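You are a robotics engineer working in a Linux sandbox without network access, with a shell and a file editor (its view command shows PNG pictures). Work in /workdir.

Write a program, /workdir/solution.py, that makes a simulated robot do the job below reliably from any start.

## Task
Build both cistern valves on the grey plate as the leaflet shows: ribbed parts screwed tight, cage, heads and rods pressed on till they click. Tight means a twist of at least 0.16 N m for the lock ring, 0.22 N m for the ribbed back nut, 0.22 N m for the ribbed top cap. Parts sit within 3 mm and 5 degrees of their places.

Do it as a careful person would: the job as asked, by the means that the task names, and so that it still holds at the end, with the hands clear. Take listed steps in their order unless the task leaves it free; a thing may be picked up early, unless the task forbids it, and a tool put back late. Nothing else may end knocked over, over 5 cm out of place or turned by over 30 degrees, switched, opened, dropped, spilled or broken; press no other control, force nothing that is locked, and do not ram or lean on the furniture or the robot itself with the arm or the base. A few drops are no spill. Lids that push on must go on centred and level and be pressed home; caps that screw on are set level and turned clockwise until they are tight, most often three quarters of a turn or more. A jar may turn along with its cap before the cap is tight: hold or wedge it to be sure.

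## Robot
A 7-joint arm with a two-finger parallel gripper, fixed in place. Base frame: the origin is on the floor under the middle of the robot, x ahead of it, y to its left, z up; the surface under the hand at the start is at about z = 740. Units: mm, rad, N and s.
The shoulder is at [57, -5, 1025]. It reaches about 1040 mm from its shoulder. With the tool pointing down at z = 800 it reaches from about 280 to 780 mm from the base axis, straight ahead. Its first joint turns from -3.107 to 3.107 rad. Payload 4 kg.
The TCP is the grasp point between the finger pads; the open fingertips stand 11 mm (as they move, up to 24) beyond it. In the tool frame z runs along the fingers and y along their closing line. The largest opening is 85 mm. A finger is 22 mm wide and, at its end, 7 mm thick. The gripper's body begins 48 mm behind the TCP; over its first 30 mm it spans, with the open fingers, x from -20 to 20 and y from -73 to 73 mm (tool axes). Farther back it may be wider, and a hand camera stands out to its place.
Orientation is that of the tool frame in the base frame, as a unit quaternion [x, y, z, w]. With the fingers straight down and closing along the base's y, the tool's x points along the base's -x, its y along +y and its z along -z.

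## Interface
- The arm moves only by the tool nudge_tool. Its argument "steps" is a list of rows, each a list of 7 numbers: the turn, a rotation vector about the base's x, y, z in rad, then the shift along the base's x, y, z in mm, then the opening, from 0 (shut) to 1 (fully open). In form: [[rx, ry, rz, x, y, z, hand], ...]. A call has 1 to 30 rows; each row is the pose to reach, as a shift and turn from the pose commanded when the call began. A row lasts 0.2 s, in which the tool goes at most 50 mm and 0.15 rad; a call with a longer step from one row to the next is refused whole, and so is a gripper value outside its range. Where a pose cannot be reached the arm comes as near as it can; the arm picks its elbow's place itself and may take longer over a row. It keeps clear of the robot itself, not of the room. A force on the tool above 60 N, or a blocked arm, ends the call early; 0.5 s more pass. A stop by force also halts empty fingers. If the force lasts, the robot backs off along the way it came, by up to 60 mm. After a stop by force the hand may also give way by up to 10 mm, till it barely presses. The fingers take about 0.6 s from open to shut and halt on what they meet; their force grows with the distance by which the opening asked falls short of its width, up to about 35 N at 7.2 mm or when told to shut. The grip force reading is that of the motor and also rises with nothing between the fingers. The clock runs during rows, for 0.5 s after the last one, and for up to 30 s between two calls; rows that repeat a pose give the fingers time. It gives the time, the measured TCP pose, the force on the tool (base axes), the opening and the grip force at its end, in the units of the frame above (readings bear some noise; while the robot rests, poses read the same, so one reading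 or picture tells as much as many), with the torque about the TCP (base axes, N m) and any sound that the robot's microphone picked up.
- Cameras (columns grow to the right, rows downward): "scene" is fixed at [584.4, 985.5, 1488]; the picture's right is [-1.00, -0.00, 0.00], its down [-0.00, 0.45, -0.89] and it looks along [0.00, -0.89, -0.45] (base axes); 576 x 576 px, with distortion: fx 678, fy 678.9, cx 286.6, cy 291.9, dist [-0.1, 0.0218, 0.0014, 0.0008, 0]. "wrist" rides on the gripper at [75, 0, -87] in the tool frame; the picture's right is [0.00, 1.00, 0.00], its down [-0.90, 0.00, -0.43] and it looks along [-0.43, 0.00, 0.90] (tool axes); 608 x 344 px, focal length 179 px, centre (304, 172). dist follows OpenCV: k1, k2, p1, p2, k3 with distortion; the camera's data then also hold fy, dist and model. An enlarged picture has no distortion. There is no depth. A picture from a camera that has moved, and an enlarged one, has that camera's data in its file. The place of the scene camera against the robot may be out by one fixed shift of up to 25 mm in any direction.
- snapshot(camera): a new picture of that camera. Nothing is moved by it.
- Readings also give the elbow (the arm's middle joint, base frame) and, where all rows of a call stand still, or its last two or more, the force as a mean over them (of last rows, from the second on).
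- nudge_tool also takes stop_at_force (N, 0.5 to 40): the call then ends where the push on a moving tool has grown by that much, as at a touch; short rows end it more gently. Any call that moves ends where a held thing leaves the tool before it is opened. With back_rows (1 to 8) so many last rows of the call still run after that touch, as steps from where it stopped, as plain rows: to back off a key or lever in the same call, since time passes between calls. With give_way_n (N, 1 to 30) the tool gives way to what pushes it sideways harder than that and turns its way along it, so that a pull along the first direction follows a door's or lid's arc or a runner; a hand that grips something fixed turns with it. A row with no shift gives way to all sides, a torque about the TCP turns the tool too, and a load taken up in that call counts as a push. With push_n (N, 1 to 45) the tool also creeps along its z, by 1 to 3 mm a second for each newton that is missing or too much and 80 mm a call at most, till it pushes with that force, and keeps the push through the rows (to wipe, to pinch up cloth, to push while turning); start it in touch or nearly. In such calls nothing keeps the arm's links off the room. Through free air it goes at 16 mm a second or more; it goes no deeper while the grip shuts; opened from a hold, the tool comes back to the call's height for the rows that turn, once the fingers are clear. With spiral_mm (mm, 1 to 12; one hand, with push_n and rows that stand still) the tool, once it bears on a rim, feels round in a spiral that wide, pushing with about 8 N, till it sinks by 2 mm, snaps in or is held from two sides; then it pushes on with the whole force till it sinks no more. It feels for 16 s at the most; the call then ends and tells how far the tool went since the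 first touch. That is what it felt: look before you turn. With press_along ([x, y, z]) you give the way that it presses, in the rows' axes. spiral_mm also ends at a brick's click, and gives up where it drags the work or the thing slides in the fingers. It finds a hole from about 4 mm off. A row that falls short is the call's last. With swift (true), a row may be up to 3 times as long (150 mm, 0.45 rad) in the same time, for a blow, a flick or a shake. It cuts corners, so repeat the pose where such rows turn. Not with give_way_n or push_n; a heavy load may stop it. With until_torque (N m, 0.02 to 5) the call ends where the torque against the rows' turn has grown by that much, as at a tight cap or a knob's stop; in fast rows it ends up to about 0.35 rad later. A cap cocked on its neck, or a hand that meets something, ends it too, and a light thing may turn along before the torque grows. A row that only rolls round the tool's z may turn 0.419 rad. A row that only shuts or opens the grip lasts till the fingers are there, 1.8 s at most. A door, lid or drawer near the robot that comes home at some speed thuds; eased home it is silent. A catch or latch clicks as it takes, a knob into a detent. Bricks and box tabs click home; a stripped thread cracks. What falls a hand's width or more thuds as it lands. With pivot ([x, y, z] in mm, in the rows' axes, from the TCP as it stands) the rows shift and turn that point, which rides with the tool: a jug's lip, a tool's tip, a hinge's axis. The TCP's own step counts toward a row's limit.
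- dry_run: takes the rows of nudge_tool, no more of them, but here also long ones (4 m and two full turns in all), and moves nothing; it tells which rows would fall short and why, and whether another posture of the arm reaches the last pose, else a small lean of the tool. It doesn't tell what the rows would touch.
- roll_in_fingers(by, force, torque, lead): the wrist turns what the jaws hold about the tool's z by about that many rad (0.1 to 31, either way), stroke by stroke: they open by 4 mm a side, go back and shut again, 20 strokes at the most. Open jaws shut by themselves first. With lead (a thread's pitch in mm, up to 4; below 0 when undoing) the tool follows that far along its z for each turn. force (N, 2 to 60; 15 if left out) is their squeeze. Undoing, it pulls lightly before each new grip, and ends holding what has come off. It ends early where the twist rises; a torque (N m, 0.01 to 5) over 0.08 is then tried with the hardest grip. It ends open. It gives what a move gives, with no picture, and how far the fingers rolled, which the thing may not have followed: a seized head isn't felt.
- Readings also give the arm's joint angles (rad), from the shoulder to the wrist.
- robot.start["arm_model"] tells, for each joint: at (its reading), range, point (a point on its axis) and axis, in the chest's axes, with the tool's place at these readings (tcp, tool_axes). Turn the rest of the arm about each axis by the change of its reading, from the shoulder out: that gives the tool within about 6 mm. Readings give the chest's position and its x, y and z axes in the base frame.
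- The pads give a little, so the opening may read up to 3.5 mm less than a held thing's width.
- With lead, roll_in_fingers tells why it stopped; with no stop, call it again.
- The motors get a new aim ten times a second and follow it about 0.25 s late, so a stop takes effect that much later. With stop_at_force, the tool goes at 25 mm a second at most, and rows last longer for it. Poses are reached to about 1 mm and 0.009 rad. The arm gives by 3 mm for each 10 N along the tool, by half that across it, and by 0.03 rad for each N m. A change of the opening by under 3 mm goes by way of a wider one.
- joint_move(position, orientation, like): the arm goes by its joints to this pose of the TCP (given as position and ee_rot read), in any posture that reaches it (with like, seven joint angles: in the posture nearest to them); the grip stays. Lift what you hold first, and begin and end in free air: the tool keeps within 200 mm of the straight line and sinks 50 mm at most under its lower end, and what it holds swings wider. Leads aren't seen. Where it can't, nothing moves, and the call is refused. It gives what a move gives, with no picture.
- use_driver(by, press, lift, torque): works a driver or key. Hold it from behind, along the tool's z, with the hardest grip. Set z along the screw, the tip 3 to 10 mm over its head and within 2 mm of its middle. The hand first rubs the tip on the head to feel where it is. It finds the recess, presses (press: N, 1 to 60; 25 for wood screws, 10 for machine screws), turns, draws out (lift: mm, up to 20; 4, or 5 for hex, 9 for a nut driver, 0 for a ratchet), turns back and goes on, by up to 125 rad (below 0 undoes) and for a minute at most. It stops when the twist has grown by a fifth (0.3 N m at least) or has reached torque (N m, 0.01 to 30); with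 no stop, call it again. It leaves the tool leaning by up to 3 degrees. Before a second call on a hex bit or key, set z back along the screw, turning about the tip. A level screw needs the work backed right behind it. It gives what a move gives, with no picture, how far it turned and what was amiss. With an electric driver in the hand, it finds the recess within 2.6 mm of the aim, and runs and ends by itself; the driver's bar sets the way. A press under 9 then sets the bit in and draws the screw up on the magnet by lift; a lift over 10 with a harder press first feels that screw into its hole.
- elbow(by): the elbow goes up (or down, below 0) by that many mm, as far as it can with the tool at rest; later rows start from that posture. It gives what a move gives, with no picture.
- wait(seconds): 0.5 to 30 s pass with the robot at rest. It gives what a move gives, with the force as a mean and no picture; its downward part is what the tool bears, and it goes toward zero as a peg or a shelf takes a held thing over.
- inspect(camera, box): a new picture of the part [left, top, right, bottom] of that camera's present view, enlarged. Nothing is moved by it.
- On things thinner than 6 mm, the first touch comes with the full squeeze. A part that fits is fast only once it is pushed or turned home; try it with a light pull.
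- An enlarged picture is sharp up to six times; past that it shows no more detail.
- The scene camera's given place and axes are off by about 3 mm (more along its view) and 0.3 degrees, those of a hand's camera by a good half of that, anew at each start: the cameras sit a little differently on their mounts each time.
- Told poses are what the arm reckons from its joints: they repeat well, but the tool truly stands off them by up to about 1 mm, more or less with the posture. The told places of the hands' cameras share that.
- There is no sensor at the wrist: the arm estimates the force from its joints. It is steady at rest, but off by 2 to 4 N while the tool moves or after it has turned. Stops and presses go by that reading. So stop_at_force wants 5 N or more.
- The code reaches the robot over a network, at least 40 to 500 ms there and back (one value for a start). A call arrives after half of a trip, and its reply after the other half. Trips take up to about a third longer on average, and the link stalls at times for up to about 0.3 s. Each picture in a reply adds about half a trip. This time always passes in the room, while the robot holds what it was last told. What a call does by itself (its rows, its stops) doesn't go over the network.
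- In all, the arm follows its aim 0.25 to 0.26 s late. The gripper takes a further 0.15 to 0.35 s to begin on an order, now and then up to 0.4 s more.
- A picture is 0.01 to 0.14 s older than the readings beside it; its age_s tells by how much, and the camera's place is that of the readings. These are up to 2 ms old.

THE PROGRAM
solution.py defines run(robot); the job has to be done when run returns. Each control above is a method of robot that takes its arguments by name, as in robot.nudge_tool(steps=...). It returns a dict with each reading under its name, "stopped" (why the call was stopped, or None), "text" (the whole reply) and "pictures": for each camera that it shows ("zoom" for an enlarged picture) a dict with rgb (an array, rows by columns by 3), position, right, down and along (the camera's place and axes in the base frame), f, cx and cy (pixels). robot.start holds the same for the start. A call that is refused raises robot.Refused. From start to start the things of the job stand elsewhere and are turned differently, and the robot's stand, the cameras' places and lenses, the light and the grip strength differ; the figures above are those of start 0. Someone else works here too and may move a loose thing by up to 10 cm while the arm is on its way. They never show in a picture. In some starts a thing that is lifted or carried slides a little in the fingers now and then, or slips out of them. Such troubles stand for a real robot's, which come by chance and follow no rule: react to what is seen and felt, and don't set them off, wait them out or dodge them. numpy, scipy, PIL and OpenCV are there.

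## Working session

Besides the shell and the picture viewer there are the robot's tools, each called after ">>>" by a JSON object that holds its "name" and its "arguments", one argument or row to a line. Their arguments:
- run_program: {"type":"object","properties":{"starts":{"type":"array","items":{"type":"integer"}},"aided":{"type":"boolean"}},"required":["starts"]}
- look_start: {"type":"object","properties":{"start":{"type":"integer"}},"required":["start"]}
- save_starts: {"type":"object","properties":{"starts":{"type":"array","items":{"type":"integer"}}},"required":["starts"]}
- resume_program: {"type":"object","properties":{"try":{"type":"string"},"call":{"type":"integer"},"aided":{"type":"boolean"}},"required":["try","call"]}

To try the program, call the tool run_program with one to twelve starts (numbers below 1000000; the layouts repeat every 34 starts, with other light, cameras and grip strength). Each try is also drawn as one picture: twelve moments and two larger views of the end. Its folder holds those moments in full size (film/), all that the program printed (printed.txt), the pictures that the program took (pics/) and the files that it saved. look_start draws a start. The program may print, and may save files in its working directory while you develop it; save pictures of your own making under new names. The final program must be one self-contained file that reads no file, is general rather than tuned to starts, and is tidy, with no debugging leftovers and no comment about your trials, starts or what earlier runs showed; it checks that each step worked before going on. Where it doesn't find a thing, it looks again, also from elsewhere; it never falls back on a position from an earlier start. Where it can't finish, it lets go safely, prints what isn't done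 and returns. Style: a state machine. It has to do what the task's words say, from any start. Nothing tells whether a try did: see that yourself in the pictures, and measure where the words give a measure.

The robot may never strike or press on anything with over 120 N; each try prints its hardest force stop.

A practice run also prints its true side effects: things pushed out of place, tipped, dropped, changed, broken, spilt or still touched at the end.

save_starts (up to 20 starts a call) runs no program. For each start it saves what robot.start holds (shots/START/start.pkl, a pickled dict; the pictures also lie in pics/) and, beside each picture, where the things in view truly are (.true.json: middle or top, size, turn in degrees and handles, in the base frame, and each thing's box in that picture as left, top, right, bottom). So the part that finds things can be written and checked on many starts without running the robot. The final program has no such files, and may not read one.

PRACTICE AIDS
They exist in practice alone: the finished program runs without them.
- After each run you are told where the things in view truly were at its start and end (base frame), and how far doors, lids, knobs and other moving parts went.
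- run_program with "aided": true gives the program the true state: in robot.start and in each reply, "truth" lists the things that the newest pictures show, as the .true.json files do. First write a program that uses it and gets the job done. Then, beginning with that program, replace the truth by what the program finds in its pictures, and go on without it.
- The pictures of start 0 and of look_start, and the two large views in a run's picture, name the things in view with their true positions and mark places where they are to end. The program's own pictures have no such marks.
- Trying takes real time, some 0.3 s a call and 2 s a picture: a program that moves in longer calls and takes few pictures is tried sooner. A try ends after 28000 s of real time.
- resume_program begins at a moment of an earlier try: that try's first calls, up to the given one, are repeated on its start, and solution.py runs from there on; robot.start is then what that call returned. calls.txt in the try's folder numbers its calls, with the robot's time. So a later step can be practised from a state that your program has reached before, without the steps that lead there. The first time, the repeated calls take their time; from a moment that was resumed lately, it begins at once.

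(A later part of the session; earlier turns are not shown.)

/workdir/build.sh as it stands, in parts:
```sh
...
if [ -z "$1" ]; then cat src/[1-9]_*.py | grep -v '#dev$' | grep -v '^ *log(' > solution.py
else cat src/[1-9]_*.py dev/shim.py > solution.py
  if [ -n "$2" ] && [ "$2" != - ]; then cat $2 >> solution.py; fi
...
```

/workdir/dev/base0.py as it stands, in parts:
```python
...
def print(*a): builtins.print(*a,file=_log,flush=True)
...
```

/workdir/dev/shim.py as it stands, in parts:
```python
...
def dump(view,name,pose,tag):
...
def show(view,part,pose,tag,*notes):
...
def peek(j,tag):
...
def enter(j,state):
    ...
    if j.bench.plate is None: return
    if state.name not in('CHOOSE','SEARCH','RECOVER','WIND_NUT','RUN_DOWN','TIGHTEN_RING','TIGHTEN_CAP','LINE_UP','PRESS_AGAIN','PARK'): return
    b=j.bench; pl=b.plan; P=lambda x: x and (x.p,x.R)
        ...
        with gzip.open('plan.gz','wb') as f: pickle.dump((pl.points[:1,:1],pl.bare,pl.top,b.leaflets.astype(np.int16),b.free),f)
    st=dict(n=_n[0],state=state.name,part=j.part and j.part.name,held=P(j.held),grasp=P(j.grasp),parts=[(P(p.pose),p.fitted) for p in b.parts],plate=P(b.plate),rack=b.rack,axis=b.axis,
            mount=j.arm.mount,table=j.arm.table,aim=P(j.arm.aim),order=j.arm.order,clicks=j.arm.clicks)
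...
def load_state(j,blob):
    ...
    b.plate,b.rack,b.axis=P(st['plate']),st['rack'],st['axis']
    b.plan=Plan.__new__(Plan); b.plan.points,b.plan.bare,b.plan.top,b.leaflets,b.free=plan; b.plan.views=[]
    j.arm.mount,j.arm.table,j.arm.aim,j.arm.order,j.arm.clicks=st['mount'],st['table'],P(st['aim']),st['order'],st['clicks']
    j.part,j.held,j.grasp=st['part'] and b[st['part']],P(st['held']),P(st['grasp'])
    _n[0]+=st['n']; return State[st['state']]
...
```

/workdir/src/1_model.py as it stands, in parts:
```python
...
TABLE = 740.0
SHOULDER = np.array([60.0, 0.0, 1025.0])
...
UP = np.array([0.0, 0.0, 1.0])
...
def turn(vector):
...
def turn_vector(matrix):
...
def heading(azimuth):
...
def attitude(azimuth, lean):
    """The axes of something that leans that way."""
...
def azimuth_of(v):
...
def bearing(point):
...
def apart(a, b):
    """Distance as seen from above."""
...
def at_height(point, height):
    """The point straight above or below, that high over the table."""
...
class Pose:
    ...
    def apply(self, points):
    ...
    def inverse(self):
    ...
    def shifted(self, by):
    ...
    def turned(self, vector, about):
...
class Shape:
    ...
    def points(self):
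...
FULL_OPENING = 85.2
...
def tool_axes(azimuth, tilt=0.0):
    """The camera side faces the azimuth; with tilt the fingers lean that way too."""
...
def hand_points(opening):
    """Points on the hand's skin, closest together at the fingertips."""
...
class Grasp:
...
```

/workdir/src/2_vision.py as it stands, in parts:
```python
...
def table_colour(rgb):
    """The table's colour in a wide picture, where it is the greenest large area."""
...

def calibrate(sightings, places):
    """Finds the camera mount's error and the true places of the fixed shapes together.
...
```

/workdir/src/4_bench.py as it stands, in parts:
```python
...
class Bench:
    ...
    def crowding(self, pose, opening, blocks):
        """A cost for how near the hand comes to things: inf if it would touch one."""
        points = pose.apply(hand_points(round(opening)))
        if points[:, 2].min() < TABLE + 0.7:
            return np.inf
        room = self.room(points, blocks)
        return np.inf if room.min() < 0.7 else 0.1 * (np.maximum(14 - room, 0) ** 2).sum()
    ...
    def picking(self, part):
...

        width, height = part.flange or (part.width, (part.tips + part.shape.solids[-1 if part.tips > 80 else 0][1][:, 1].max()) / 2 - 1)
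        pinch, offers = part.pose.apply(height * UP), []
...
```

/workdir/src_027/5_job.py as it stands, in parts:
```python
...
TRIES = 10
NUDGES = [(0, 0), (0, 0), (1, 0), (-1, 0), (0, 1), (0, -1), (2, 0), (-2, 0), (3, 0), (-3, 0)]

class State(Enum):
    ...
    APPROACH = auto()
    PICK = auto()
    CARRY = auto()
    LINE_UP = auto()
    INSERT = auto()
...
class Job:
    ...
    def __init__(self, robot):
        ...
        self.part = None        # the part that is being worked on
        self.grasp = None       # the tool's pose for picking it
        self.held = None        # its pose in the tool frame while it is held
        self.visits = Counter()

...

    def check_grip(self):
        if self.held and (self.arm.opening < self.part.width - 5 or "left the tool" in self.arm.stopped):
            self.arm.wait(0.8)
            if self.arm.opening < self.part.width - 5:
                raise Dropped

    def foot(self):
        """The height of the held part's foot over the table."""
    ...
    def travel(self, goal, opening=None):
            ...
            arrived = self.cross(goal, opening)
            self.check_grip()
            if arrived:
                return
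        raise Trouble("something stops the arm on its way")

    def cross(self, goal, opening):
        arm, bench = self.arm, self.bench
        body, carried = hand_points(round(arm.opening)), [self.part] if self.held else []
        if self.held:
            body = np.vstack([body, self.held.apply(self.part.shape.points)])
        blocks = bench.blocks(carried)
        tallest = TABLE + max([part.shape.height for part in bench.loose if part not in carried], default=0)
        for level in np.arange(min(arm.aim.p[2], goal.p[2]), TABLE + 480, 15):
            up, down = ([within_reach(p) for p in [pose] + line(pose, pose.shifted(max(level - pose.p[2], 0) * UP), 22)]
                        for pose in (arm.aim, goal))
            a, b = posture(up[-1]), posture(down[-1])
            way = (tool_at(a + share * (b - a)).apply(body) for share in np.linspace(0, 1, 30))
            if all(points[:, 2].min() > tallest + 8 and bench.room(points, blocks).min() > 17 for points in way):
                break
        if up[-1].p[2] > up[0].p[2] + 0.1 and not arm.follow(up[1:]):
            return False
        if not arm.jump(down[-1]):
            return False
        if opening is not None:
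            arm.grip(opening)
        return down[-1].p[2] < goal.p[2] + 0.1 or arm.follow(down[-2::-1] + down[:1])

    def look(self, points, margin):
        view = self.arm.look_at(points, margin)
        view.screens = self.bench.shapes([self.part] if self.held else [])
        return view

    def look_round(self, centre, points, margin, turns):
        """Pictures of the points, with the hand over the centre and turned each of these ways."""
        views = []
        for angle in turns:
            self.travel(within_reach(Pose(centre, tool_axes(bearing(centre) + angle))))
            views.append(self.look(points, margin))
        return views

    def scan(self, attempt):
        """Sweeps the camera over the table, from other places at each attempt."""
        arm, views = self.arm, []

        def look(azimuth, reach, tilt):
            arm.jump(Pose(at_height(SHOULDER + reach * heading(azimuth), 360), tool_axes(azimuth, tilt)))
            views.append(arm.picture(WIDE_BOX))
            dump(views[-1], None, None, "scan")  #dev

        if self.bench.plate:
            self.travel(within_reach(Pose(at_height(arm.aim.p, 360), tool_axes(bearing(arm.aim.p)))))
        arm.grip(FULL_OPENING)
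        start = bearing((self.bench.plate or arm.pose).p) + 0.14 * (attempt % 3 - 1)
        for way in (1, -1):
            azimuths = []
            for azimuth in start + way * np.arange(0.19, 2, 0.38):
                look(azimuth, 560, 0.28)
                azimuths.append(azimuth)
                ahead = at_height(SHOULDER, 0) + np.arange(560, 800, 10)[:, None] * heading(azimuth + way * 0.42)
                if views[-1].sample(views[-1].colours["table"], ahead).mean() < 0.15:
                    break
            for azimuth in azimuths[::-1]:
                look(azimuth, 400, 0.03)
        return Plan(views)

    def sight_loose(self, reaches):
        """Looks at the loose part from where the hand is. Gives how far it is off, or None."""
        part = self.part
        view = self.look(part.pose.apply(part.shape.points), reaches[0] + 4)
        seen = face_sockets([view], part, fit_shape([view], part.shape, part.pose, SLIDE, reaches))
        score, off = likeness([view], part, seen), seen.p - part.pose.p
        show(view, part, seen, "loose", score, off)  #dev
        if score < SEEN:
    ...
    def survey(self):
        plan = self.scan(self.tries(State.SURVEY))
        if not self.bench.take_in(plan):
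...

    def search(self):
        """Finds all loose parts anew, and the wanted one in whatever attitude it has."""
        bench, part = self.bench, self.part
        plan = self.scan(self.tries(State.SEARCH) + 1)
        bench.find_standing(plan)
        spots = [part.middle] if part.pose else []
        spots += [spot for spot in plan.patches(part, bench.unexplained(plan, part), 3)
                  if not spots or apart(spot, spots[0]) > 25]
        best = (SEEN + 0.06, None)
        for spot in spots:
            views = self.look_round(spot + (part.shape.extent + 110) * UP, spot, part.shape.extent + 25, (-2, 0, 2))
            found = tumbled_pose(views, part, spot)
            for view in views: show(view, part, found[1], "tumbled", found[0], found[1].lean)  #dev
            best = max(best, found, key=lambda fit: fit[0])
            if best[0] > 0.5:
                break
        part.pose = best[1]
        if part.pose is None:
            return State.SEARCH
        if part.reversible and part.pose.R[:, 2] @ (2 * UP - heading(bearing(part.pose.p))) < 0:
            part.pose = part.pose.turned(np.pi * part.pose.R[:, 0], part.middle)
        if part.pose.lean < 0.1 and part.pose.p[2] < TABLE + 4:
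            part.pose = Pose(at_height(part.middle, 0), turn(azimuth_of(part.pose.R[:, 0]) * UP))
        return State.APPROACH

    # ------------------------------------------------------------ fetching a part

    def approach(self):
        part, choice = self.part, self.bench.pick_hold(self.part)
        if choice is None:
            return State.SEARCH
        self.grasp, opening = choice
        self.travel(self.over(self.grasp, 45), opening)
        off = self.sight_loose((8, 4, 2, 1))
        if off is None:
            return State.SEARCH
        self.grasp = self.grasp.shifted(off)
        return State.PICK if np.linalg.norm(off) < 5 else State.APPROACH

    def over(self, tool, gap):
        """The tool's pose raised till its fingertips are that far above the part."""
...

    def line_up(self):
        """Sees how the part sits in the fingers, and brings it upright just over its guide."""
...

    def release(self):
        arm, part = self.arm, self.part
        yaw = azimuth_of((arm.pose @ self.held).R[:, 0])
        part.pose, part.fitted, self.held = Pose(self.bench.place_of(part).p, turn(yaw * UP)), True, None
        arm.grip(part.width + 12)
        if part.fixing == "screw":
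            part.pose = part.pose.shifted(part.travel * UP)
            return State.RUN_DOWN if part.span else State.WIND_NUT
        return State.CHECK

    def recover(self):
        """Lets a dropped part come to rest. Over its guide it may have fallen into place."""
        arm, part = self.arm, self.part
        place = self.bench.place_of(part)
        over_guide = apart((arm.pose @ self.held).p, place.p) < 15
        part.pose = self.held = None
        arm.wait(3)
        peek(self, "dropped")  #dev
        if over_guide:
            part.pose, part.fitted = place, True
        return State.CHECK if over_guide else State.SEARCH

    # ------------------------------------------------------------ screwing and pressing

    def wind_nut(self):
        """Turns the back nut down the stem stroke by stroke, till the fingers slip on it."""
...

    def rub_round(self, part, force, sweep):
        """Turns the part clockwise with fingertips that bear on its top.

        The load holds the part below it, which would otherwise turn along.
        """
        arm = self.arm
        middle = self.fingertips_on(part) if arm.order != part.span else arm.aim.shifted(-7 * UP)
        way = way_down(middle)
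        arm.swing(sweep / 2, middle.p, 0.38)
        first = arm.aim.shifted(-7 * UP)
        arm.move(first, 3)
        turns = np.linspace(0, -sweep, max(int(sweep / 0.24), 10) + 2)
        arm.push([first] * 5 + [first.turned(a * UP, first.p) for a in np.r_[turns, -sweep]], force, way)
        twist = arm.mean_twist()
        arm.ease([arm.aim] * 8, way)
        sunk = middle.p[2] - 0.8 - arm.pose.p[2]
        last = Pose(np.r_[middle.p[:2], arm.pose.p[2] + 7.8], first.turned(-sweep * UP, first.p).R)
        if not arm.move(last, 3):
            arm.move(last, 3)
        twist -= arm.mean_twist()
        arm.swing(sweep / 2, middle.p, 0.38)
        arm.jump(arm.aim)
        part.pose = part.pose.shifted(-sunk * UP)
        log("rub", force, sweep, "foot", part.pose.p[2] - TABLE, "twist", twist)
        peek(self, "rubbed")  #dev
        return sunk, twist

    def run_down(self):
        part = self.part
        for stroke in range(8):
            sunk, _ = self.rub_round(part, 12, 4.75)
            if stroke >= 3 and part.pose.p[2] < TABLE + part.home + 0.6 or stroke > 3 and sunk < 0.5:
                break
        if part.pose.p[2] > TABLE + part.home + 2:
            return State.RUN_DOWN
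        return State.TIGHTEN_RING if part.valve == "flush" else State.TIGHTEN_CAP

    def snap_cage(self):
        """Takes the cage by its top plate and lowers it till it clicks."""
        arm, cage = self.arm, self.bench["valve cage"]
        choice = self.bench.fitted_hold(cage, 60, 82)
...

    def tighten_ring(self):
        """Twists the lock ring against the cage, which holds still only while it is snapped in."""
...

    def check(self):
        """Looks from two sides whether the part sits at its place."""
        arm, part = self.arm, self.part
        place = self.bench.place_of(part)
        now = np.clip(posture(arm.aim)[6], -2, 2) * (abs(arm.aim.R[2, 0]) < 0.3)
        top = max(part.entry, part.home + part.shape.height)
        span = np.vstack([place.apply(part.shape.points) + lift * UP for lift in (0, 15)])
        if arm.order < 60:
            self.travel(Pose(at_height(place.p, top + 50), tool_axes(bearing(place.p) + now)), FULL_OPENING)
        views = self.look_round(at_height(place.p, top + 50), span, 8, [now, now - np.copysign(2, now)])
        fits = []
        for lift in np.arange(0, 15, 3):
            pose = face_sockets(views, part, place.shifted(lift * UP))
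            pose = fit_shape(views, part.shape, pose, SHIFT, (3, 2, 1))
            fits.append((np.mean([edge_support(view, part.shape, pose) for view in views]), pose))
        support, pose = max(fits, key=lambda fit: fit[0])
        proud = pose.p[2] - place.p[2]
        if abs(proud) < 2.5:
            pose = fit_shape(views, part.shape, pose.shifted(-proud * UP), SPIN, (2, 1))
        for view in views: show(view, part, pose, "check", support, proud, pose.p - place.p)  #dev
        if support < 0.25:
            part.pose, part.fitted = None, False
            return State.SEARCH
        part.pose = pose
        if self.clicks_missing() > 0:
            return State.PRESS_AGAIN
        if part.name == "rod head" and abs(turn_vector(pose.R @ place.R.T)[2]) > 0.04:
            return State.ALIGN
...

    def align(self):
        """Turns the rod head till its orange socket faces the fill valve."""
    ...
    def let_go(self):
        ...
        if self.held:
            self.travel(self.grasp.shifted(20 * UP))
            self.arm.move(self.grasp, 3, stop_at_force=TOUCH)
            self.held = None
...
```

```bash
cd /workdir && python3 - <<'EOF'
p='src/4_bench.py'; s=open(p).read()
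s=s.replace('''(part.width, (part.tips + part.shape.solids[-1 if part.tips > 80 else 0][1][:, 1].max()) / 2 - 1)''','''(part.width, min(part.tips + 8, (part.tips + part.shape.height) / 2))''')
open(p,'w').write(s)

p='src/5_job.py'; s=open(p).read()
def swap(a,b,new):
    global s
    i=s.index(a); j=s.index(b,i); s=s[:i]+new+s[j:]
s=s.replace('''    PICK = auto()
''','''    PICK = auto()
    SET_DOWN = auto()
''')
s=s.replace('''        self.grasp = None       # the tool's pose for picking it
        self.held = None        # its pose in the tool frame while it is held
''','''        self.grasp = None       # the grasp with which it is picked
        self.held = None        # its pose in the tool frame while it is held
        self.ahead = bearing(self.arm.pose.p)
        self.first_views = {}   # the first picture from each place of the sweep
''')
swap('    def check_grip(self):','    def foot(self):','''    def check_grip(self):
        if self.held and (self.arm.opening < self.grasp.width - 5 or "left the tool" in self.arm.stopped):
            self.arm.wait(0.8)
            if self.arm.opening < self.grasp.width / 3:
                raise Dropped

''')
swap('    def cross(self, goal, opening):','    def look(self, points, margin):','''    def cross(self, goal, opening):
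        arm, bench = self.arm, self.bench
        sway = 50 * np.clip(abs(arm.joints[2]) - 0.3, 0, 1)     # the tool swings out as the elbow goes back up
        if not sway and opening in (None, arm.order) and len(line(arm.aim, goal, 5, 0.03)) == 1:
            return arm.move(goal)
        body, carried = hand_points(round(arm.opening)), [self.part] if self.held else []
        if self.held:
            body = np.vstack([body, self.held.apply(self.part.shape.points)])
        blocks = bench.blocks(carried)
        tallest = max([part.shape.height for part in bench.loose if part not in carried], default=0)
        lowest = TABLE + 17 + (tallest - 9) * (apart(arm.aim.p, goal.p) > 30)
        for level in np.arange(min(arm.aim.p[2], goal.p[2]), TABLE + 480, 15):
            up, down = ([within_reach(p) for p in [pose] + line(pose, pose.shifted(max(level - pose.p[2], 0) * UP), 22)]
                        for pose in (arm.aim, goal))
            a, b = posture(up[-1]), posture(down[-1])
            way = (tool_at(a + share * (b - a)).apply(body) - sway * UP for share in np.linspace(0, 1, 30))
            if all(points[:, 2].min() > lowest and bench.room(points, blocks).min() > 17 for points in way):
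                break
        if up[-1].p[2] > up[0].p[2] + 0.1 and not arm.follow(up[1:]):
            return False
        if not arm.jump(down[-1]):
            return False
        if opening not in (None, arm.order):
            arm.grip(opening)
        return down[-1].p[2] < goal.p[2] + 0.1 or arm.follow(down[-2::-1] + down[:1], stop_at_force=2 * TOUCH)

''')
swap('    def look_round(self','    def sight_loose(self','''    def look_round(self, centre, points, margin, turns):
        """Pictures of the points, with the hand over the centre and turned each of these ways."""
        views = []
        for angle in turns:
            self.travel(self.bench.clear_over(Pose(centre, tool_axes(bearing(centre) + angle))), FULL_OPENING)
            views.append(self.look(points, margin))
        return views

    def sweep(self, attempt):
        """Sweeps the camera over the table, from other places at each attempt."""
        arm, views = self.arm, []
        start = self.ahead + (0, 0.13, -0.13)[(attempt - 1) % 3]

        def look(azimuth, reach, tilt):
            arm.jump(Pose(at_height(SHOULDER + reach * heading(azimuth), 360), tool_axes(azimuth, tilt)))
            view = arm.picture(WIDE_BOX)
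            view.earlier = self.first_views.setdefault((azimuth, reach), view)
            views.append(view)
            dump(view, None, None, "scan")  #dev

        if self.bench.plate:
            self.travel(within_reach(Pose(at_height(arm.aim.p, 360), tool_axes(bearing(arm.aim.p)))))
        arm.grip(FULL_OPENING)
        for way in (1, -1):
            azimuths = []
            for azimuth in start + way * np.arange(0.19, 2, 0.38):
                look(azimuth, 560, 0.28)
                azimuths.append(azimuth)
                ahead = at_height(SHOULDER, 0) + np.arange(560, 800, 10)[:, None] * heading(azimuth + way * 0.42)
                if views[-1].sample(views[-1].colours["table"], ahead).mean() < 0.15:
                    break
            for azimuth in azimuths[::-1]:
                look(azimuth, 400, 0.03)
        return Plan(views)

    def examine(self, part, spots):
        """Looks closely at the spots till it has found the part, in whatever attitude."""
        best, part.pose = (SEEN + 0.12, None), None
        for spot in spots:
            turns = np.copysign(2, self.arm.joints[6]) * np.array([1, 0, -1])
            views = self.look_round(spot + (part.shape.extent + 110) * UP, spot, part.shape.extent + 25, turns)
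            found = tumbled_pose(views, part, spot)
            for view in views: show(view, part, found[1], "tumbled", spot, found[0], np.degrees(found[1].lean))  #dev
            best = max(best, found, key=lambda fit: fit[0])
            if best[0] > 0.5:
                break
        if (pose := best[1]) is None:
            return
        middle = pose.apply(part.shape.middle)
        if part.reversible and pose.R[:, 2] @ (2 * UP - heading(bearing(middle))) < 0:
            pose = pose.turned(np.pi * pose.R[:, 0], middle)
        if pose.lean < 0.08:
            pose = Pose(at_height(middle, self.bench.floor(middle)), turn(azimuth_of(pose.R[:, 0]) * UP))
        part.pose = pose

''')
s=s.replace("plan = self.scan(self.tries(State.SURVEY))","plan = self.sweep(self.tries(State.SURVEY))")
swap('    def search(self):','    def line_up(self):','''    def search(self):
        """Finds all loose parts anew, and looks closely at the wanted one and at any that has fallen over."""
        bench = self.bench
        plan = self.sweep(self.tries(State.SEARCH))
        bench.find_standing(plan)
        for part in bench.loose:
            if part is self.part or part.pose is None:
                for view in plan.views:
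                    view.blank(bench.shapes([part]))
                self.examine(part, bench.suspects(plan, part)[:4 if part is self.part else 2])
        if self.part.pose is None:
            return State.SEARCH
        del self.visits[State.SEARCH, self.part]
        return State.APPROACH

    # ------------------------------------------------------------ fetching a part

    def approach(self):
        self.grasp = self.bench.picking(self.part)
        if self.grasp is None:
            return State.SEARCH
        self.travel(self.over(self.grasp.pose, 45), self.grasp.opening)
        off = self.sight_loose((8, 4, 2, 1))
        if off is None:
            return State.SEARCH
        self.grasp.pose = self.grasp.pose.shifted(off)
        return State.PICK if np.linalg.norm(off) < 5 else State.APPROACH

    def over(self, tool, gap):
        """The tool's pose raised till its fingertips are that far above the part."""
        top = self.part.pose.apply(self.part.shape.points)[:, 2].max()
        return tool.shifted((top + gap - tool.apply(hand_points(round(self.part.width)))[:, 2].min()) * UP)

    def pick(self):
        arm, part, grasp = self.arm, self.part, self.grasp
        arrived = arm.move(grasp.pose, 5, stop_at_force=TOUCH + 1)
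        off = self.sight_loose((4, 2, 1))
        if off is None or np.linalg.norm(off) > 3:
            return State.APPROACH
        if not arrived and arm.pose.p[2] > grasp.pose.p[2] + 2:
            part.missed.append(grasp.pose)
            return State.APPROACH
        arm.grip(0)
        if not -5 < arm.opening - grasp.width < 3:
            part.missed.append(grasp.pose)
            arm.grip(grasp.opening)
            return State.SEARCH
        self.held = arm.pose.inverse() @ part.pose
        self.held.p[1] = 0
        peek(self, "gripped")  #dev
        arm.rise(25, 10)
        self.check_grip()
        return State.CARRY if grasp.fitting else State.SET_DOWN

    def set_down(self):
        """Stands the part on a free spot of the table, to take it again with a better grasp."""
        arm, part = self.arm, self.part
        rest = self.bench.resting(part, self.held, self.grasp.width) or self.grasp
        self.travel(rest.pose.shifted(15 * UP))
        arm.move(rest.pose, 3, stop_at_force=TOUCH)
        self.check_grip()
        spot, self.held = (arm.pose @ self.held).apply(part.shape.middle), None
        arm.grip(rest.opening)
        arm.wait(1.5)
        part.missed.clear()
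        self.examine(part, [spot])
        return State.CHOOSE

    def carry(self):
        place = self.bench.placing(self.part, self.held)[1]
        if place is None:
            return State.SET_DOWN
        self.travel(Pose(at_height(place.p, self.part.entry + 20), place.R) @ self.held.inverse())
        del self.visits[State.LINE_UP, self.part], self.visits[State.INSERT, self.part]
        return State.LINE_UP

''')
s=s.replace('''        self.check_grip()
        return State.LINE_UP

    def clicks_missing''','''        self.check_grip()
        return State.LINE_UP if self.tries(State.LINE_UP) < len(NUDGES) else State.SET_DOWN

    def clicks_missing''')
s=s.replace("NUDGES = [(0, 0), (0, 0), (1, 0), (-1, 0), (0, 1), (0, -1), (2, 0), (-2, 0), (3, 0), (-3, 0)]","NUDGES = [(0, 0), (0, 0), (-1, 0), (1, 0), (0, 1), (0, -1), (-2.2, 0), (2.2, 0)]")
swap('    def release(self):','    # ------------------------------------------------------------ screwing','''    def release(self):
        arm, part = self.arm, self.part
        yaw = azimuth_of((arm.pose @ self.held).R[:, 0])
        part.pose, part.fitted, self.held = Pose(self.bench.place_of(part).p, turn(yaw * UP)), True, None
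        arm.grip(part.width + 12)
        if part.fixing == "screw":
            part.pose = part.pose.shifted(part.travel * UP)
            return State.RUN_DOWN if part.span else State.WIND_NUT
        return State.CHECK

    def recover(self):
        """Lets a dropped part come to rest. Over its guide it may have fallen into place."""
        arm, part = self.arm, self.part
        place = self.bench.place_of(part)
        over_guide = apart((arm.pose @ self.held).p, place.p) < 15
        part.pose = self.held = None
        part.missed.clear()
        arm.grip(part.width + 12)
        arm.wait(3)
        peek(self, "dropped")  #dev
        if over_guide:
            part.pose, part.fitted = place, True
        return State.CHECK if over_guide else State.SEARCH

''')
swap('    def rub_round(self','    def tighten_ring(self):','''    def rub_round(self, part, force, sweep):
        """Turns the part clockwise with fingertips that bear on its top. Gives how far it sank, and the twist.

        The load holds the part below it, which would otherwise turn along.
        """
        arm = self.arm
        middle = self.fingertips_on(part)
        way = way_down(middle)
        first, last = (middle.turned(side * sweep / 2 * UP, middle.p) for side in (1, -1))
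        turns = [first.turned(angle * UP, first.p) for angle in np.linspace(0, -sweep, max(int(sweep / 0.22), 12))]
        if not (arm.swing(sweep / 2, middle.p, 0.12) and arm.move(first, 3)
                and arm.push([first] * 5 + turns + [last], force, way)):
            return np.inf, 0.0
        sunk, twist = middle.p[2] - 2.5 - arm.pose.p[2], arm.mean_twist() if sweep < 2 else 0
        arm.ease([last] * 8, way)
        clear = last.shifted((7 - sunk) * UP)
        if arm.move(clear, 3) or arm.move(clear, 3):
            twist -= arm.mean_twist() if sweep < 2 else 0
            arm.swing(sweep / 2, middle.p, 0.12)
        foot = np.clip(part.pose.p[2] - sunk - TABLE, part.home - 3, part.home + part.travel + 3)
        part.pose = Pose(at_height(part.pose.p, foot), part.pose.R)
        log("rub", force, sweep, "foot", foot, "sunk", sunk, "twist", twist)
        peek(self, "rubbed")  #dev
        return sunk, twist

    def run_down(self):
        """Spins the part down its thread till it sinks no more."""
        part = self.part
        for stroke in range(8):
            sunk, _ = self.rub_round(part, 12, 4.75)
            if stroke and sunk < 0.9 and part.pose.p[2] < TABLE + part.home + 2:
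                return State.TIGHTEN_RING if part.valve == "flush" else State.TIGHTEN_CAP
        return State.CHECK

    def snap_cage(self):
        """Takes the cage by its top plate and lowers it till it clicks."""
        arm = self.arm
        grasp, clicks = self.bench.gripping(self.bench["valve cage"], 60, 82), arm.clicks
        self.travel(grasp.pose, grasp.opening)
        arm.grip(0)
        for _ in range(6):
            if arm.clicks <= clicks:
                arm.move(arm.aim.shifted(way_down(arm.aim)))
        arm.grip(grasp.opening)

''')
swap('    def check(self):','    def align(self):','''    def check(self):
        """Looks from two sides whether the part sits at its place."""
        part = self.part
        place = self.bench.place_of(part)
        now = np.clip(posture(self.arm.aim)[6], -2, 2) * (abs(self.arm.aim.R[2, 0]) < 0.3)
        above = at_height(place.p, max(part.entry, part.home + part.shape.height) + 50)
        span = np.vstack([place.apply(part.shape.points) + lift * UP for lift in (0, 20)])
        views = self.look_round(above, span, 8, [now, now - np.copysign(2, now)])
        support, pose = seated_pose(views, part, place)
        proud = pose.p[2] - place.p[2]
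        for view in views: show(view, part, pose, "check", support, pose.p - place.p)  #dev
        if support < 0.26:
            part.pose, part.fitted = None, False
            return State.SEARCH
        part.pose = pose
        if proud > part.travel + 4:
            part.fitted = False
            return State.APPROACH
        if proud > 0 and part.fixing == "screw":
            return State.RUN_DOWN if part.span else State.WIND_NUT
        if self.clicks_missing() > 0:
            return State.PRESS_AGAIN
        if part.name == "rod head" and abs(turn_vector(pose.R @ place.R.T)[2]) > 0.04:
            return State.ALIGN
        return State.CHOOSE

''')
s=s.replace('''            self.travel(self.grasp.shifted(20 * UP))
            self.arm.move(self.grasp, 3, stop_at_force=TOUCH)''','''            self.travel(self.grasp.pose.shifted(20 * UP))
            self.arm.move(self.grasp.pose, 3, stop_at_force=TOUCH)''')
open(p,'w').write(s)

p='src/2_vision.py'; s=open(p).read()
s=s.replace('''def calibrate(sightings''','''def seated_pose(views, part, place):
    """(support, pose) of a part on its guide, at its place or hanging above it."""
    support, pose = 0.0, place
    for lift in np.arange(0, 22, 3):
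        fit = fit_shape(views, part.shape, face_sockets(views, part, place.shifted(lift * UP)), SHIFT, (3, 2, 1))
        score = np.mean([edge_support(view, part.shape, fit) * colour_support(view, part, fit) for view in views])
        if score > support and fit.p[2] > place.p[2] - 2.5 and apart(fit.p, place.p) < 4:
            support, pose = score, fit
    if pose.p[2] < place.p[2] + 2.5:
        pose = fit_shape(views, part.shape, pose.shifted((place.p - pose.p) * UP), SPIN, (2, 1))
        pose.p[2] = place.p[2]
    return support, pose


def calibrate(sightings''')
open(p,'w').write(s)
p='dev/shim.py'; s=open(p).read()
s=s.replace("grasp=P(j.grasp),","grasp=j.grasp and (P(j.grasp.pose),j.grasp.width,j.grasp.opening),")
s=s.replace("P(st['held']),P(st['grasp'])","P(st['held']),st['grasp'] and len(st['grasp'])==3 and Grasp(P(st['grasp'][0]),*st['grasp'][1:])")
s=s.replace("('CHOOSE','SEARCH','RECOVER',","('CHOOSE','SEARCH','RECOVER','APPROACH','SET_DOWN','CHECK','ALIGN','CLICK',")
s=s.replace("b.plan.views=[]","b.plan.views=[]; o=b.plan.points[0,0]; yy,xx=np.mgrid[:b.free.shape[0],:b.free.shape[1]]; b.plan.points=o+3.0*np.stack([xx,yy,0*xx],-1)")
open(p,'w').write(s)
EOF
cat > tmp/pt.py <<'EOF'
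from vw import *
import vw
from tr import truth,start
L=[]
def log(*a): L.append(a)
vw.log=log
def load(s):
    tab=table_colour(start(s)['pictures']['wrist']['rgb'])
    return [View(z,Pose(np.array(z['tcp']),z['R']),85,tab,np.zeros(6)) for z in pickle.load(open(f'/workdir/runs/006_start{s}/shots.pkl','rb'))]
rng=np.random.default_rng(0)
LEANS={'flush seal':[180],'ribbed back nut':[180,104],'overflow pipe':[93],'blue float':[90],'weight ring':[90],'inlet filter':[90],'inlet head':[82,180],'valve cage':[90],'lock ring':[90,180],'diaphragm plug':[121],'ribbed top cap':[180],'rod head':[72,145,180],'green push rod':[86]}
for s in map(int,sys.argv[1:]):
    t=time.time(); T=truth(s); b=Bench(); pl=Plan(load(s))
    if not b.take_in(pl): print(s,'no plate'); continue
    b.find_standing(pl); t1=time.time()
    print('##',s,'bad',[p.name for p in b.parts if p.pose is None or apart(p.pose.p,T[p.name]['centre'])>6],round(t1-t))
    out=[]
    for p in b.parts:
        if p.pose:
            c=b.picking(p); n=L[-1]
            if not c or n[1]>12 or not c.fitting: out.append('%s r%.0f %.1f'%(p.name,apart(p.pose.p,SHOULDER),n[1]))
            base=p.pose.p
            for lean in LEANS.get(p.name,[]):
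                R=attitude(rng.uniform(0,6.3),np.radians(lean)); pts=p.shape.points@R.T
                p.pose=Pose(base-np.r_[pts.mean(0)[:2],pts[:,2].min()],R); t=time.time()
                g=b.picking(p); txt='%s %d r%.0f:'%(p.name,lean,apart(base,SHOULDER))
                if not g: txt+='NONE'
                else:
                    held=g.pose.inverse()@p.pose; txt+=' slant %.0f rel %.0f'%(180-np.degrees(g.pose.lean),180-np.degrees(held.lean))
                    if not g.fitting:
                        r=b.resting(p,held,g.width); txt+=' -> lean %.0f gap %.0f'%(np.degrees((r.pose@held).lean),(r.pose@held).apply(p.shape.points)[:,2].min()-740) if r else ' NO REST'
                print('     ',txt,'%.1fs'%(time.time()-t))
        p.pose=b.place_of(p); p.fitted=True
        if p.name in('lock ring','rod head','orange push rod'): g=b.gripping(b['valve cage'],60,82); out.append('cage %.1f %.2f'%(L[-1][1],np.pi-g.pose.lean))
    print('  ','; '.join(out),round(time.time()-t1))
EOF
cd tmp && python3 pt.py 1 6
```

```text
## 1 bad [] 9
      flush seal 180 r601: slant 65 rel 115 -> lean 66 gap 0 1.1s
      ribbed back nut 180 r496: slant 60 rel 120 -> lean 72 gap 1 1.1s
      ribbed back nut 104 r496: slant 33 rel 72 -> lean 23 gap 8 0.9s
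      overflow pipe 93 r712: slant 15 rel 86 0.1s
      blue float 90 r548: slant 10 rel 80 0.1s
      weight ring 90 r696: slant 27 rel 63 0.2s
      inlet filter 90 r686: slant 2 rel 92 0.1s
      inlet head 82 r667: slant 2 rel 80 0.1s
      inlet head 180 r667: slant 48 rel 132 -> lean 83 gap 0 1.3s
      valve cage 90 r479: slant 4 rel 86 0.2s
      lock ring 90 r801: slant 22 rel 69 0.1s
      lock ring 180 r801: slant 63 rel 117 -> lean 66 gap 0 1.0s
      diaphragm plug 121 r496: slant 58 rel 63 -> lean 20 gap 8 0.7s
      ribbed top cap 180 r596: slant 65 rel 115 -> lean 63 gap 0 0.9s
      rod head 72 r856: slant 34 rel 40 0.1s
      rod head 145 r856: slant 65 rel 149 -> lean 97 gap 0 0.9s
      rod head 180 r856: slant 65 rel 115 -> lean 63 gap 0 0.8s
      green push rod 86 r401: slant 0 rel 86 0.0s
   cage 33.7 0.00; rod head r856 15.4; cage 66.7 1.00; cage 66.7 1.00 13
## 6 bad [] 8
      flush seal 180 r699: slant 65 rel 115 -> lean 66 gap 0 1.1s
      ribbed back nut 180 r666: slant 54 rel 126 -> lean 77 gap 0 1.8s
      ribbed back nut 104 r666: slant 27 rel 80 -> lean 32 gap 8 1.1s
      overflow pipe 93 r707: slant 15 rel 86 0.1s
      blue float 90 r688: slant 17 rel 80 0.1s
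      weight ring 90 r412: slant 43 rel 52 -> lean 6 gap 8 1.4s
      inlet filter 90 r441: slant 4 rel 86 0.1s
      inlet head 82 r563: slant 2 rel 80 0.1s
      inlet head 180 r563: slant 34 rel 146 -> lean 97 gap 0 2.3s
      valve cage 90 r533: slant 17 rel 74 0.1s
      lock ring 90 r700: slant 10 rel 80 0.1s
      lock ring 180 r700: slant 63 rel 117 -> lean 66 gap 0 1.0s
      diaphragm plug 121 r421: slant 44 rel 77 -> lean 26 gap 8 0.8s
      ribbed top cap 180 r620: slant 65 rel 115 -> lean 63 gap 0 1.0s
      rod head 72 r539: slant 19 rel 57 0.7s
      rod head 145 r539: slant 56 rel 89 -> lean 23 gap 0 0.7s
      rod head 180 r539: slant 65 rel 115 -> lean 63 gap 0 1.1s
      green push rod 86 r346: slant 0 rel 86 0.1s
   cage 33.7 0.00; cage 66.7 1.00; cage 66.7 1.00 17
```

```bash
cd /workdir && python3 - <<'EOF'
p='src/4_bench.py'; s=open(p).read()
s=s.replace('''        points = pose.apply(hand_points(round(opening)))
        if points[:, 2].min() < TABLE + 0.7:
            return np.inf
''','''        hand = hand_points(round(opening))
        points = pose.apply(hand)
        if (points[:, 2] + 0.06 * np.minimum(hand[:, 2], 0)).min() < TABLE + 0.7:
            return np.inf
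''')
open(p,'w').write(s)
EOF
./build.sh dev
```

```text
(no output)
```

>>> {"name": "run_program", "arguments": {
  "starts": [6,4,10,1],
  "aided": true
}}

```text
start 6: the program ran to its end; ended at 2094 s after 845 calls; force stops 0; side effects: none; picture: runs/028_start6/film.png
truly, at the start (base frame, mm): flush seal middle [739.0, -167.0, 747.0], turned -125.0 degrees; overflow pipe middle [672.0, -351.0, 807.0], turned 99.0 degrees; weight ring middle [431.0, -180.0, 746.0], turned -45.0 degrees; yellow float middle [462.0, -250.0, 758.0], turned -168.0 degrees; rubber washer middle [289.0, -399.0, 744.0], turned 148.0 degrees; blue float middle [199.0, -672.0, 764.0], turned 131.0 degrees; inlet filter middle [142.0, -433.0, 758.0], turned -177.0 degrees; diaphragm plug middle [350.0, -304.0, 751.0], turned 51.0 degrees; valve cage middle [562.0, -178.0, 796.0], turned -151.0 degrees; lock ring middle [759.0, 29.0, 749.0], turned 72.0 degrees; rod head middle [599.0, 28.0, 758.0], turned 44.0 degrees; green push rod middle [292.0, -257.0, 768.0], turned 76.0 degrees; orange push rod middle [325.0, -447.0, 768.0], turned -92.0 degrees; ribbed back nut middle [563.0, -434.0, 748.0], turned -166.0 degrees; inlet head middle [384.0, -460.0, 764.0], turned 157.0 degrees; ribbed top cap middle [300.0, -570.0, 748.0], turned -35.0 degrees
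truly, at the end (base frame, mm): overflow pipe middle [565.0, -283.0, 843.0], turned 62.0 degrees; weight ring middle [565.0, -283.0, 786.0], turned -91.0 degrees; yellow float middle [565.0, -283.0, 810.0], turned 8.0 degrees; rubber washer middle [491.0, -358.0, 764.0], turned 176.0 degrees; blue float middle [491.0, -357.0, 809.0], turned 172.0 degrees; diaphragm plug middle [491.0, -357.0, 907.0], turned 168.0 degrees; valve cage middle [566.0, -283.0, 820.0], turned 27.0 degrees; lock ring middle [566.0, -283.0, 870.0], turned -97.0 degrees; rod head middle [565.0, -283.0, 915.0], turned -137.0 degrees; green push rod middle [575.0, -273.0, 949.0], turned 93.0 degrees; orange push rod middle [555.0, -292.0, 949.0], turned 12.0 degrees; ribbed back nut middle [491.0, -357.0, 777.0], turned 174.0 degrees; inlet head middle [491.0, -357.0, 882.0], turned -74.0 degrees; ribbed top cap middle [491.0, -357.0, 901.0], turned 74.0 degrees
Both valves are built.

start 4: the program ran to its end; ended at 1597 s after 759 calls; force stops 0; side effects: none; picture: runs/028_start4/film.png
truly, at the start (base frame, mm): flush seal middle [692.0, -86.0, 747.0], turned 115.0 degrees; overflow pipe middle [536.0, -427.0, 807.0], turned -172.0 degrees; weight ring middle [357.0, -151.0, 746.0], turned -86.0 degrees; yellow float middle [425.0, -533.0, 758.0], turned 62.0 degrees; rubber washer middle [188.0, -582.0, 744.0], turned 113.0 degrees; blue float middle [104.0, -400.0, 764.0], turned -116.0 degrees; inlet filter middle [179.0, -783.0, 758.0], turned 35.0 degrees; diaphragm plug middle [323.0, -309.0, 751.0], turned 29.0 degrees; valve cage middle [497.0, -269.0, 796.0], turned 55.0 degrees; lock ring middle [402.0, -245.0, 749.0], turned -151.0 degrees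; rod head middle [527.0, -162.0, 758.0], turned -113.0 degrees; green push rod middle [150.0, -638.0, 768.0], turned -139.0 degrees; orange push rod middle [7.0, -498.0, 768.0], turned -18.0 degrees; ribbed back nut middle [203.0, -340.0, 748.0], turned 5.0 degrees; inlet head middle [255.0, -496.0, 764.0], turned 9.0 degrees; ribbed top cap middle [306.0, -579.0, 748.0], turned 58.0 degrees
truly, at the end (base frame, mm): overflow pipe middle [389.0, -389.0, 843.0], turned 162.0 degrees; blue float middle [315.0, -464.0, 809.0], turned -93.0 degrees; diaphragm plug middle [314.0, -462.0, 907.0], turned 112.0 degrees; valve cage middle [389.0, -389.0, 820.0], turned -138.0 degrees; lock ring middle [389.0, -389.0, 870.0], turned 24.0 degrees; rod head middle [389.0, -389.0, 915.0], turned -136.0 degrees; green push rod middle [399.0, -379.0, 949.0], turned -106.0 degrees; orange push rod middle [379.0, -399.0, 949.0], turned -57.0 degrees; inlet head middle [314.0, -463.0, 882.0], turned 38.0 degrees; ribbed top cap middle [314.0, -462.0, 901.0], turned -158.0 degrees
Both valves are built.

start 10: the program ran to its end; ended at 3436 s after 1430 calls; force stops 0; side effects: none; picture: runs/028_start10/film.png
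truly, at the start (base frame, mm): flush seal middle [682.0, -249.0, 747.0], turned -30.0 degrees; overflow pipe middle [336.0, -172.0, 807.0], turned -72.0 degrees; weight ring middle [585.0, -7.0, 746.0], turned -30.0 degrees; yellow float middle [671.0, 125.0, 758.0], turned -114.0 degrees; rubber washer middle [426.0, -458.0, 744.0], turned 63.0 degrees; blue float middle [171.0, -425.0, 764.0], turned 105.0 degrees; inlet filter middle [387.0, -565.0, 758.0], turned 144.0 degrees; diaphragm plug middle [243.0, -390.0, 751.0], turned 7.0 degrees; valve cage middle [833.0, 3.0, 796.0], turned 78.0 degrees; lock ring middle [530.0, -110.0, 749.0], turned 96.0 degrees; rod head middle [637.0, -161.0, 758.0], turned 174.0 degrees; green push rod middle [640.0, -388.0, 768.0], turned -168.0 degrees; orange push rod middle [316.0, -487.0, 758.0], turned 12.0 degrees; ribbed back nut middle [532.0, -448.0, 748.0], turned -171.0 degrees; inlet head middle [571.0, -376.0, 764.0], turned -161.0 degrees; ribbed top cap middle [105.0, -508.0, 748.0], turned -126.0 degrees
truly, at the end (base frame, mm): overflow pipe middle [530.0, -248.0, 843.0], turned -70.0 degrees; weight ring middle [530.0, -248.0, 786.0], turned -68.0 degrees; yellow float middle [529.0, -248.0, 810.0], turned -152.0 degrees; rubber washer middle [457.0, -322.0, 764.0], turned 59.0 degrees; blue float middle [456.0, -322.0, 809.0], turned 138.0 degrees; diaphragm plug middle [455.0, -322.0, 907.0], turned -165.0 degrees; valve cage middle [530.0, -248.0, 820.0], turned -55.0 degrees; lock ring middle [530.0, -248.0, 870.0], turned -21.0 degrees; rod head middle [530.0, -248.0, 915.0], turned -136.0 degrees; green push rod middle [640.0, -388.0, 768.0], turned -168.0 degrees; orange push rod middle [316.0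, -487.0, 758.0], turned 12.0 degrees; ribbed back nut middle [456.0, -322.0, 777.0], turned -137.0 degrees; inlet head middle [456.0, -322.0, 882.0], turned 8.0 degrees; ribbed top cap middle [456.0, -322.0, 900.0], turned 64.0 degrees; rod stand middle [305.0, -535.0, 750.0], turned -161.0 degrees
Stopped, since the step SEARCH keeps failing. Not done: rod head, green push rod, orange push rod.

start 1: the program ran to its end; ended at 14 s after 12 calls; force stops 0; side effects: none; picture: runs/028_start1/film.png
truly, at the start (base frame, mm): flush seal middle [176.0, 589.0, 747.0], turned -155.0 degrees; overflow pipe middle [255.0, 683.0, 807.0], turned -69.0 degrees; weight ring middle [33.0, 695.0, 746.0], turned 91.0 degrees; yellow float middle [259.0, 399.0, 758.0], turned -37.0 degrees; rubber washer middle [487.0, 498.0, 744.0], turned -89.0 degrees; blue float middle [462.0, 370.0, 764.0], turned -152.0 degrees; inlet filter middle [404.0, 592.0, 758.0], turned -109.0 degrees; diaphragm plug middle [529.0, 157.0, 751.0], turned 155.0 degrees; valve cage middle [190.0, 460.0, 796.0], turned 157.0 degrees; lock ring middle [202.0, 787.0, 749.0], turned -4.0 degrees; rod head middle [112.0, 852.0, 758.0], turned -154.0 degrees; green push rod middle [426.0, 159.0, 768.0], turned 28.0 degrees; orange push rod middle [351.0, 368.0, 768.0], turned -49.0 degrees; ribbed back nut middle [501.0, 224.0, 748.0], turned -117.0 degrees; inlet head middle [684.0, 232.0, 764.0], turned 68.0 degrees; ribbed top cap middle [624.0, 186.0, 748.0], turned -158.0 degrees
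truly, at the end (base frame, mm): flush seal middle [176.0, 589.0, 747.0], turned -155.0 degrees; overflow pipe middle [255.0, 683.0, 807.0], turned -69.0 degrees; weight ring middle [33.0, 695.0, 746.0], turned 91.0 degrees; yellow float middle [259.0, 399.0, 758.0], turned -37.0 degrees; rubber washer middle [487.0, 498.0, 744.0], turned -89.0 degrees; blue float middle [462.0, 370.0, 764.0], turned -152.0 degrees; inlet filter middle [404.0, 592.0, 758.0], turned -109.0 degrees; diaphragm plug middle [529.0, 157.0, 751.0], turned 155.0 degrees; valve cage middle [190.0, 460.0, 796.0], turned 157.0 degrees; lock ring middle [202.0, 787.0, 749.0], turned -4.0 degrees; rod head middle [112.0, 852.0, 758.0], turned -154.0 degrees; green push rod middle [426.0, 159.0, 768.0], turned 28.0 degrees; orange push rod middle [351.0, 368.0, 768.0], turned -49.0 degrees; ribbed back nut middle [501.0, 224.0, 748.0], turned -117.0 degrees; inlet head middle [684.0, 232.0, 764.0], turned 68.0 degrees; ribbed top cap middle [624.0, 186.0, 748.0], turned -158.0 degrees
Stopped, since it found no way there; nothing moved. Not done: rubber washer, flush seal, ribbed back nut, overflow pipe, blue float, weight ring, inlet filter, yellow float, inlet head, valve cage, lock ring, diaphragm plug, ribbed top cap, rod head, green push rod, orange push rod.
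```

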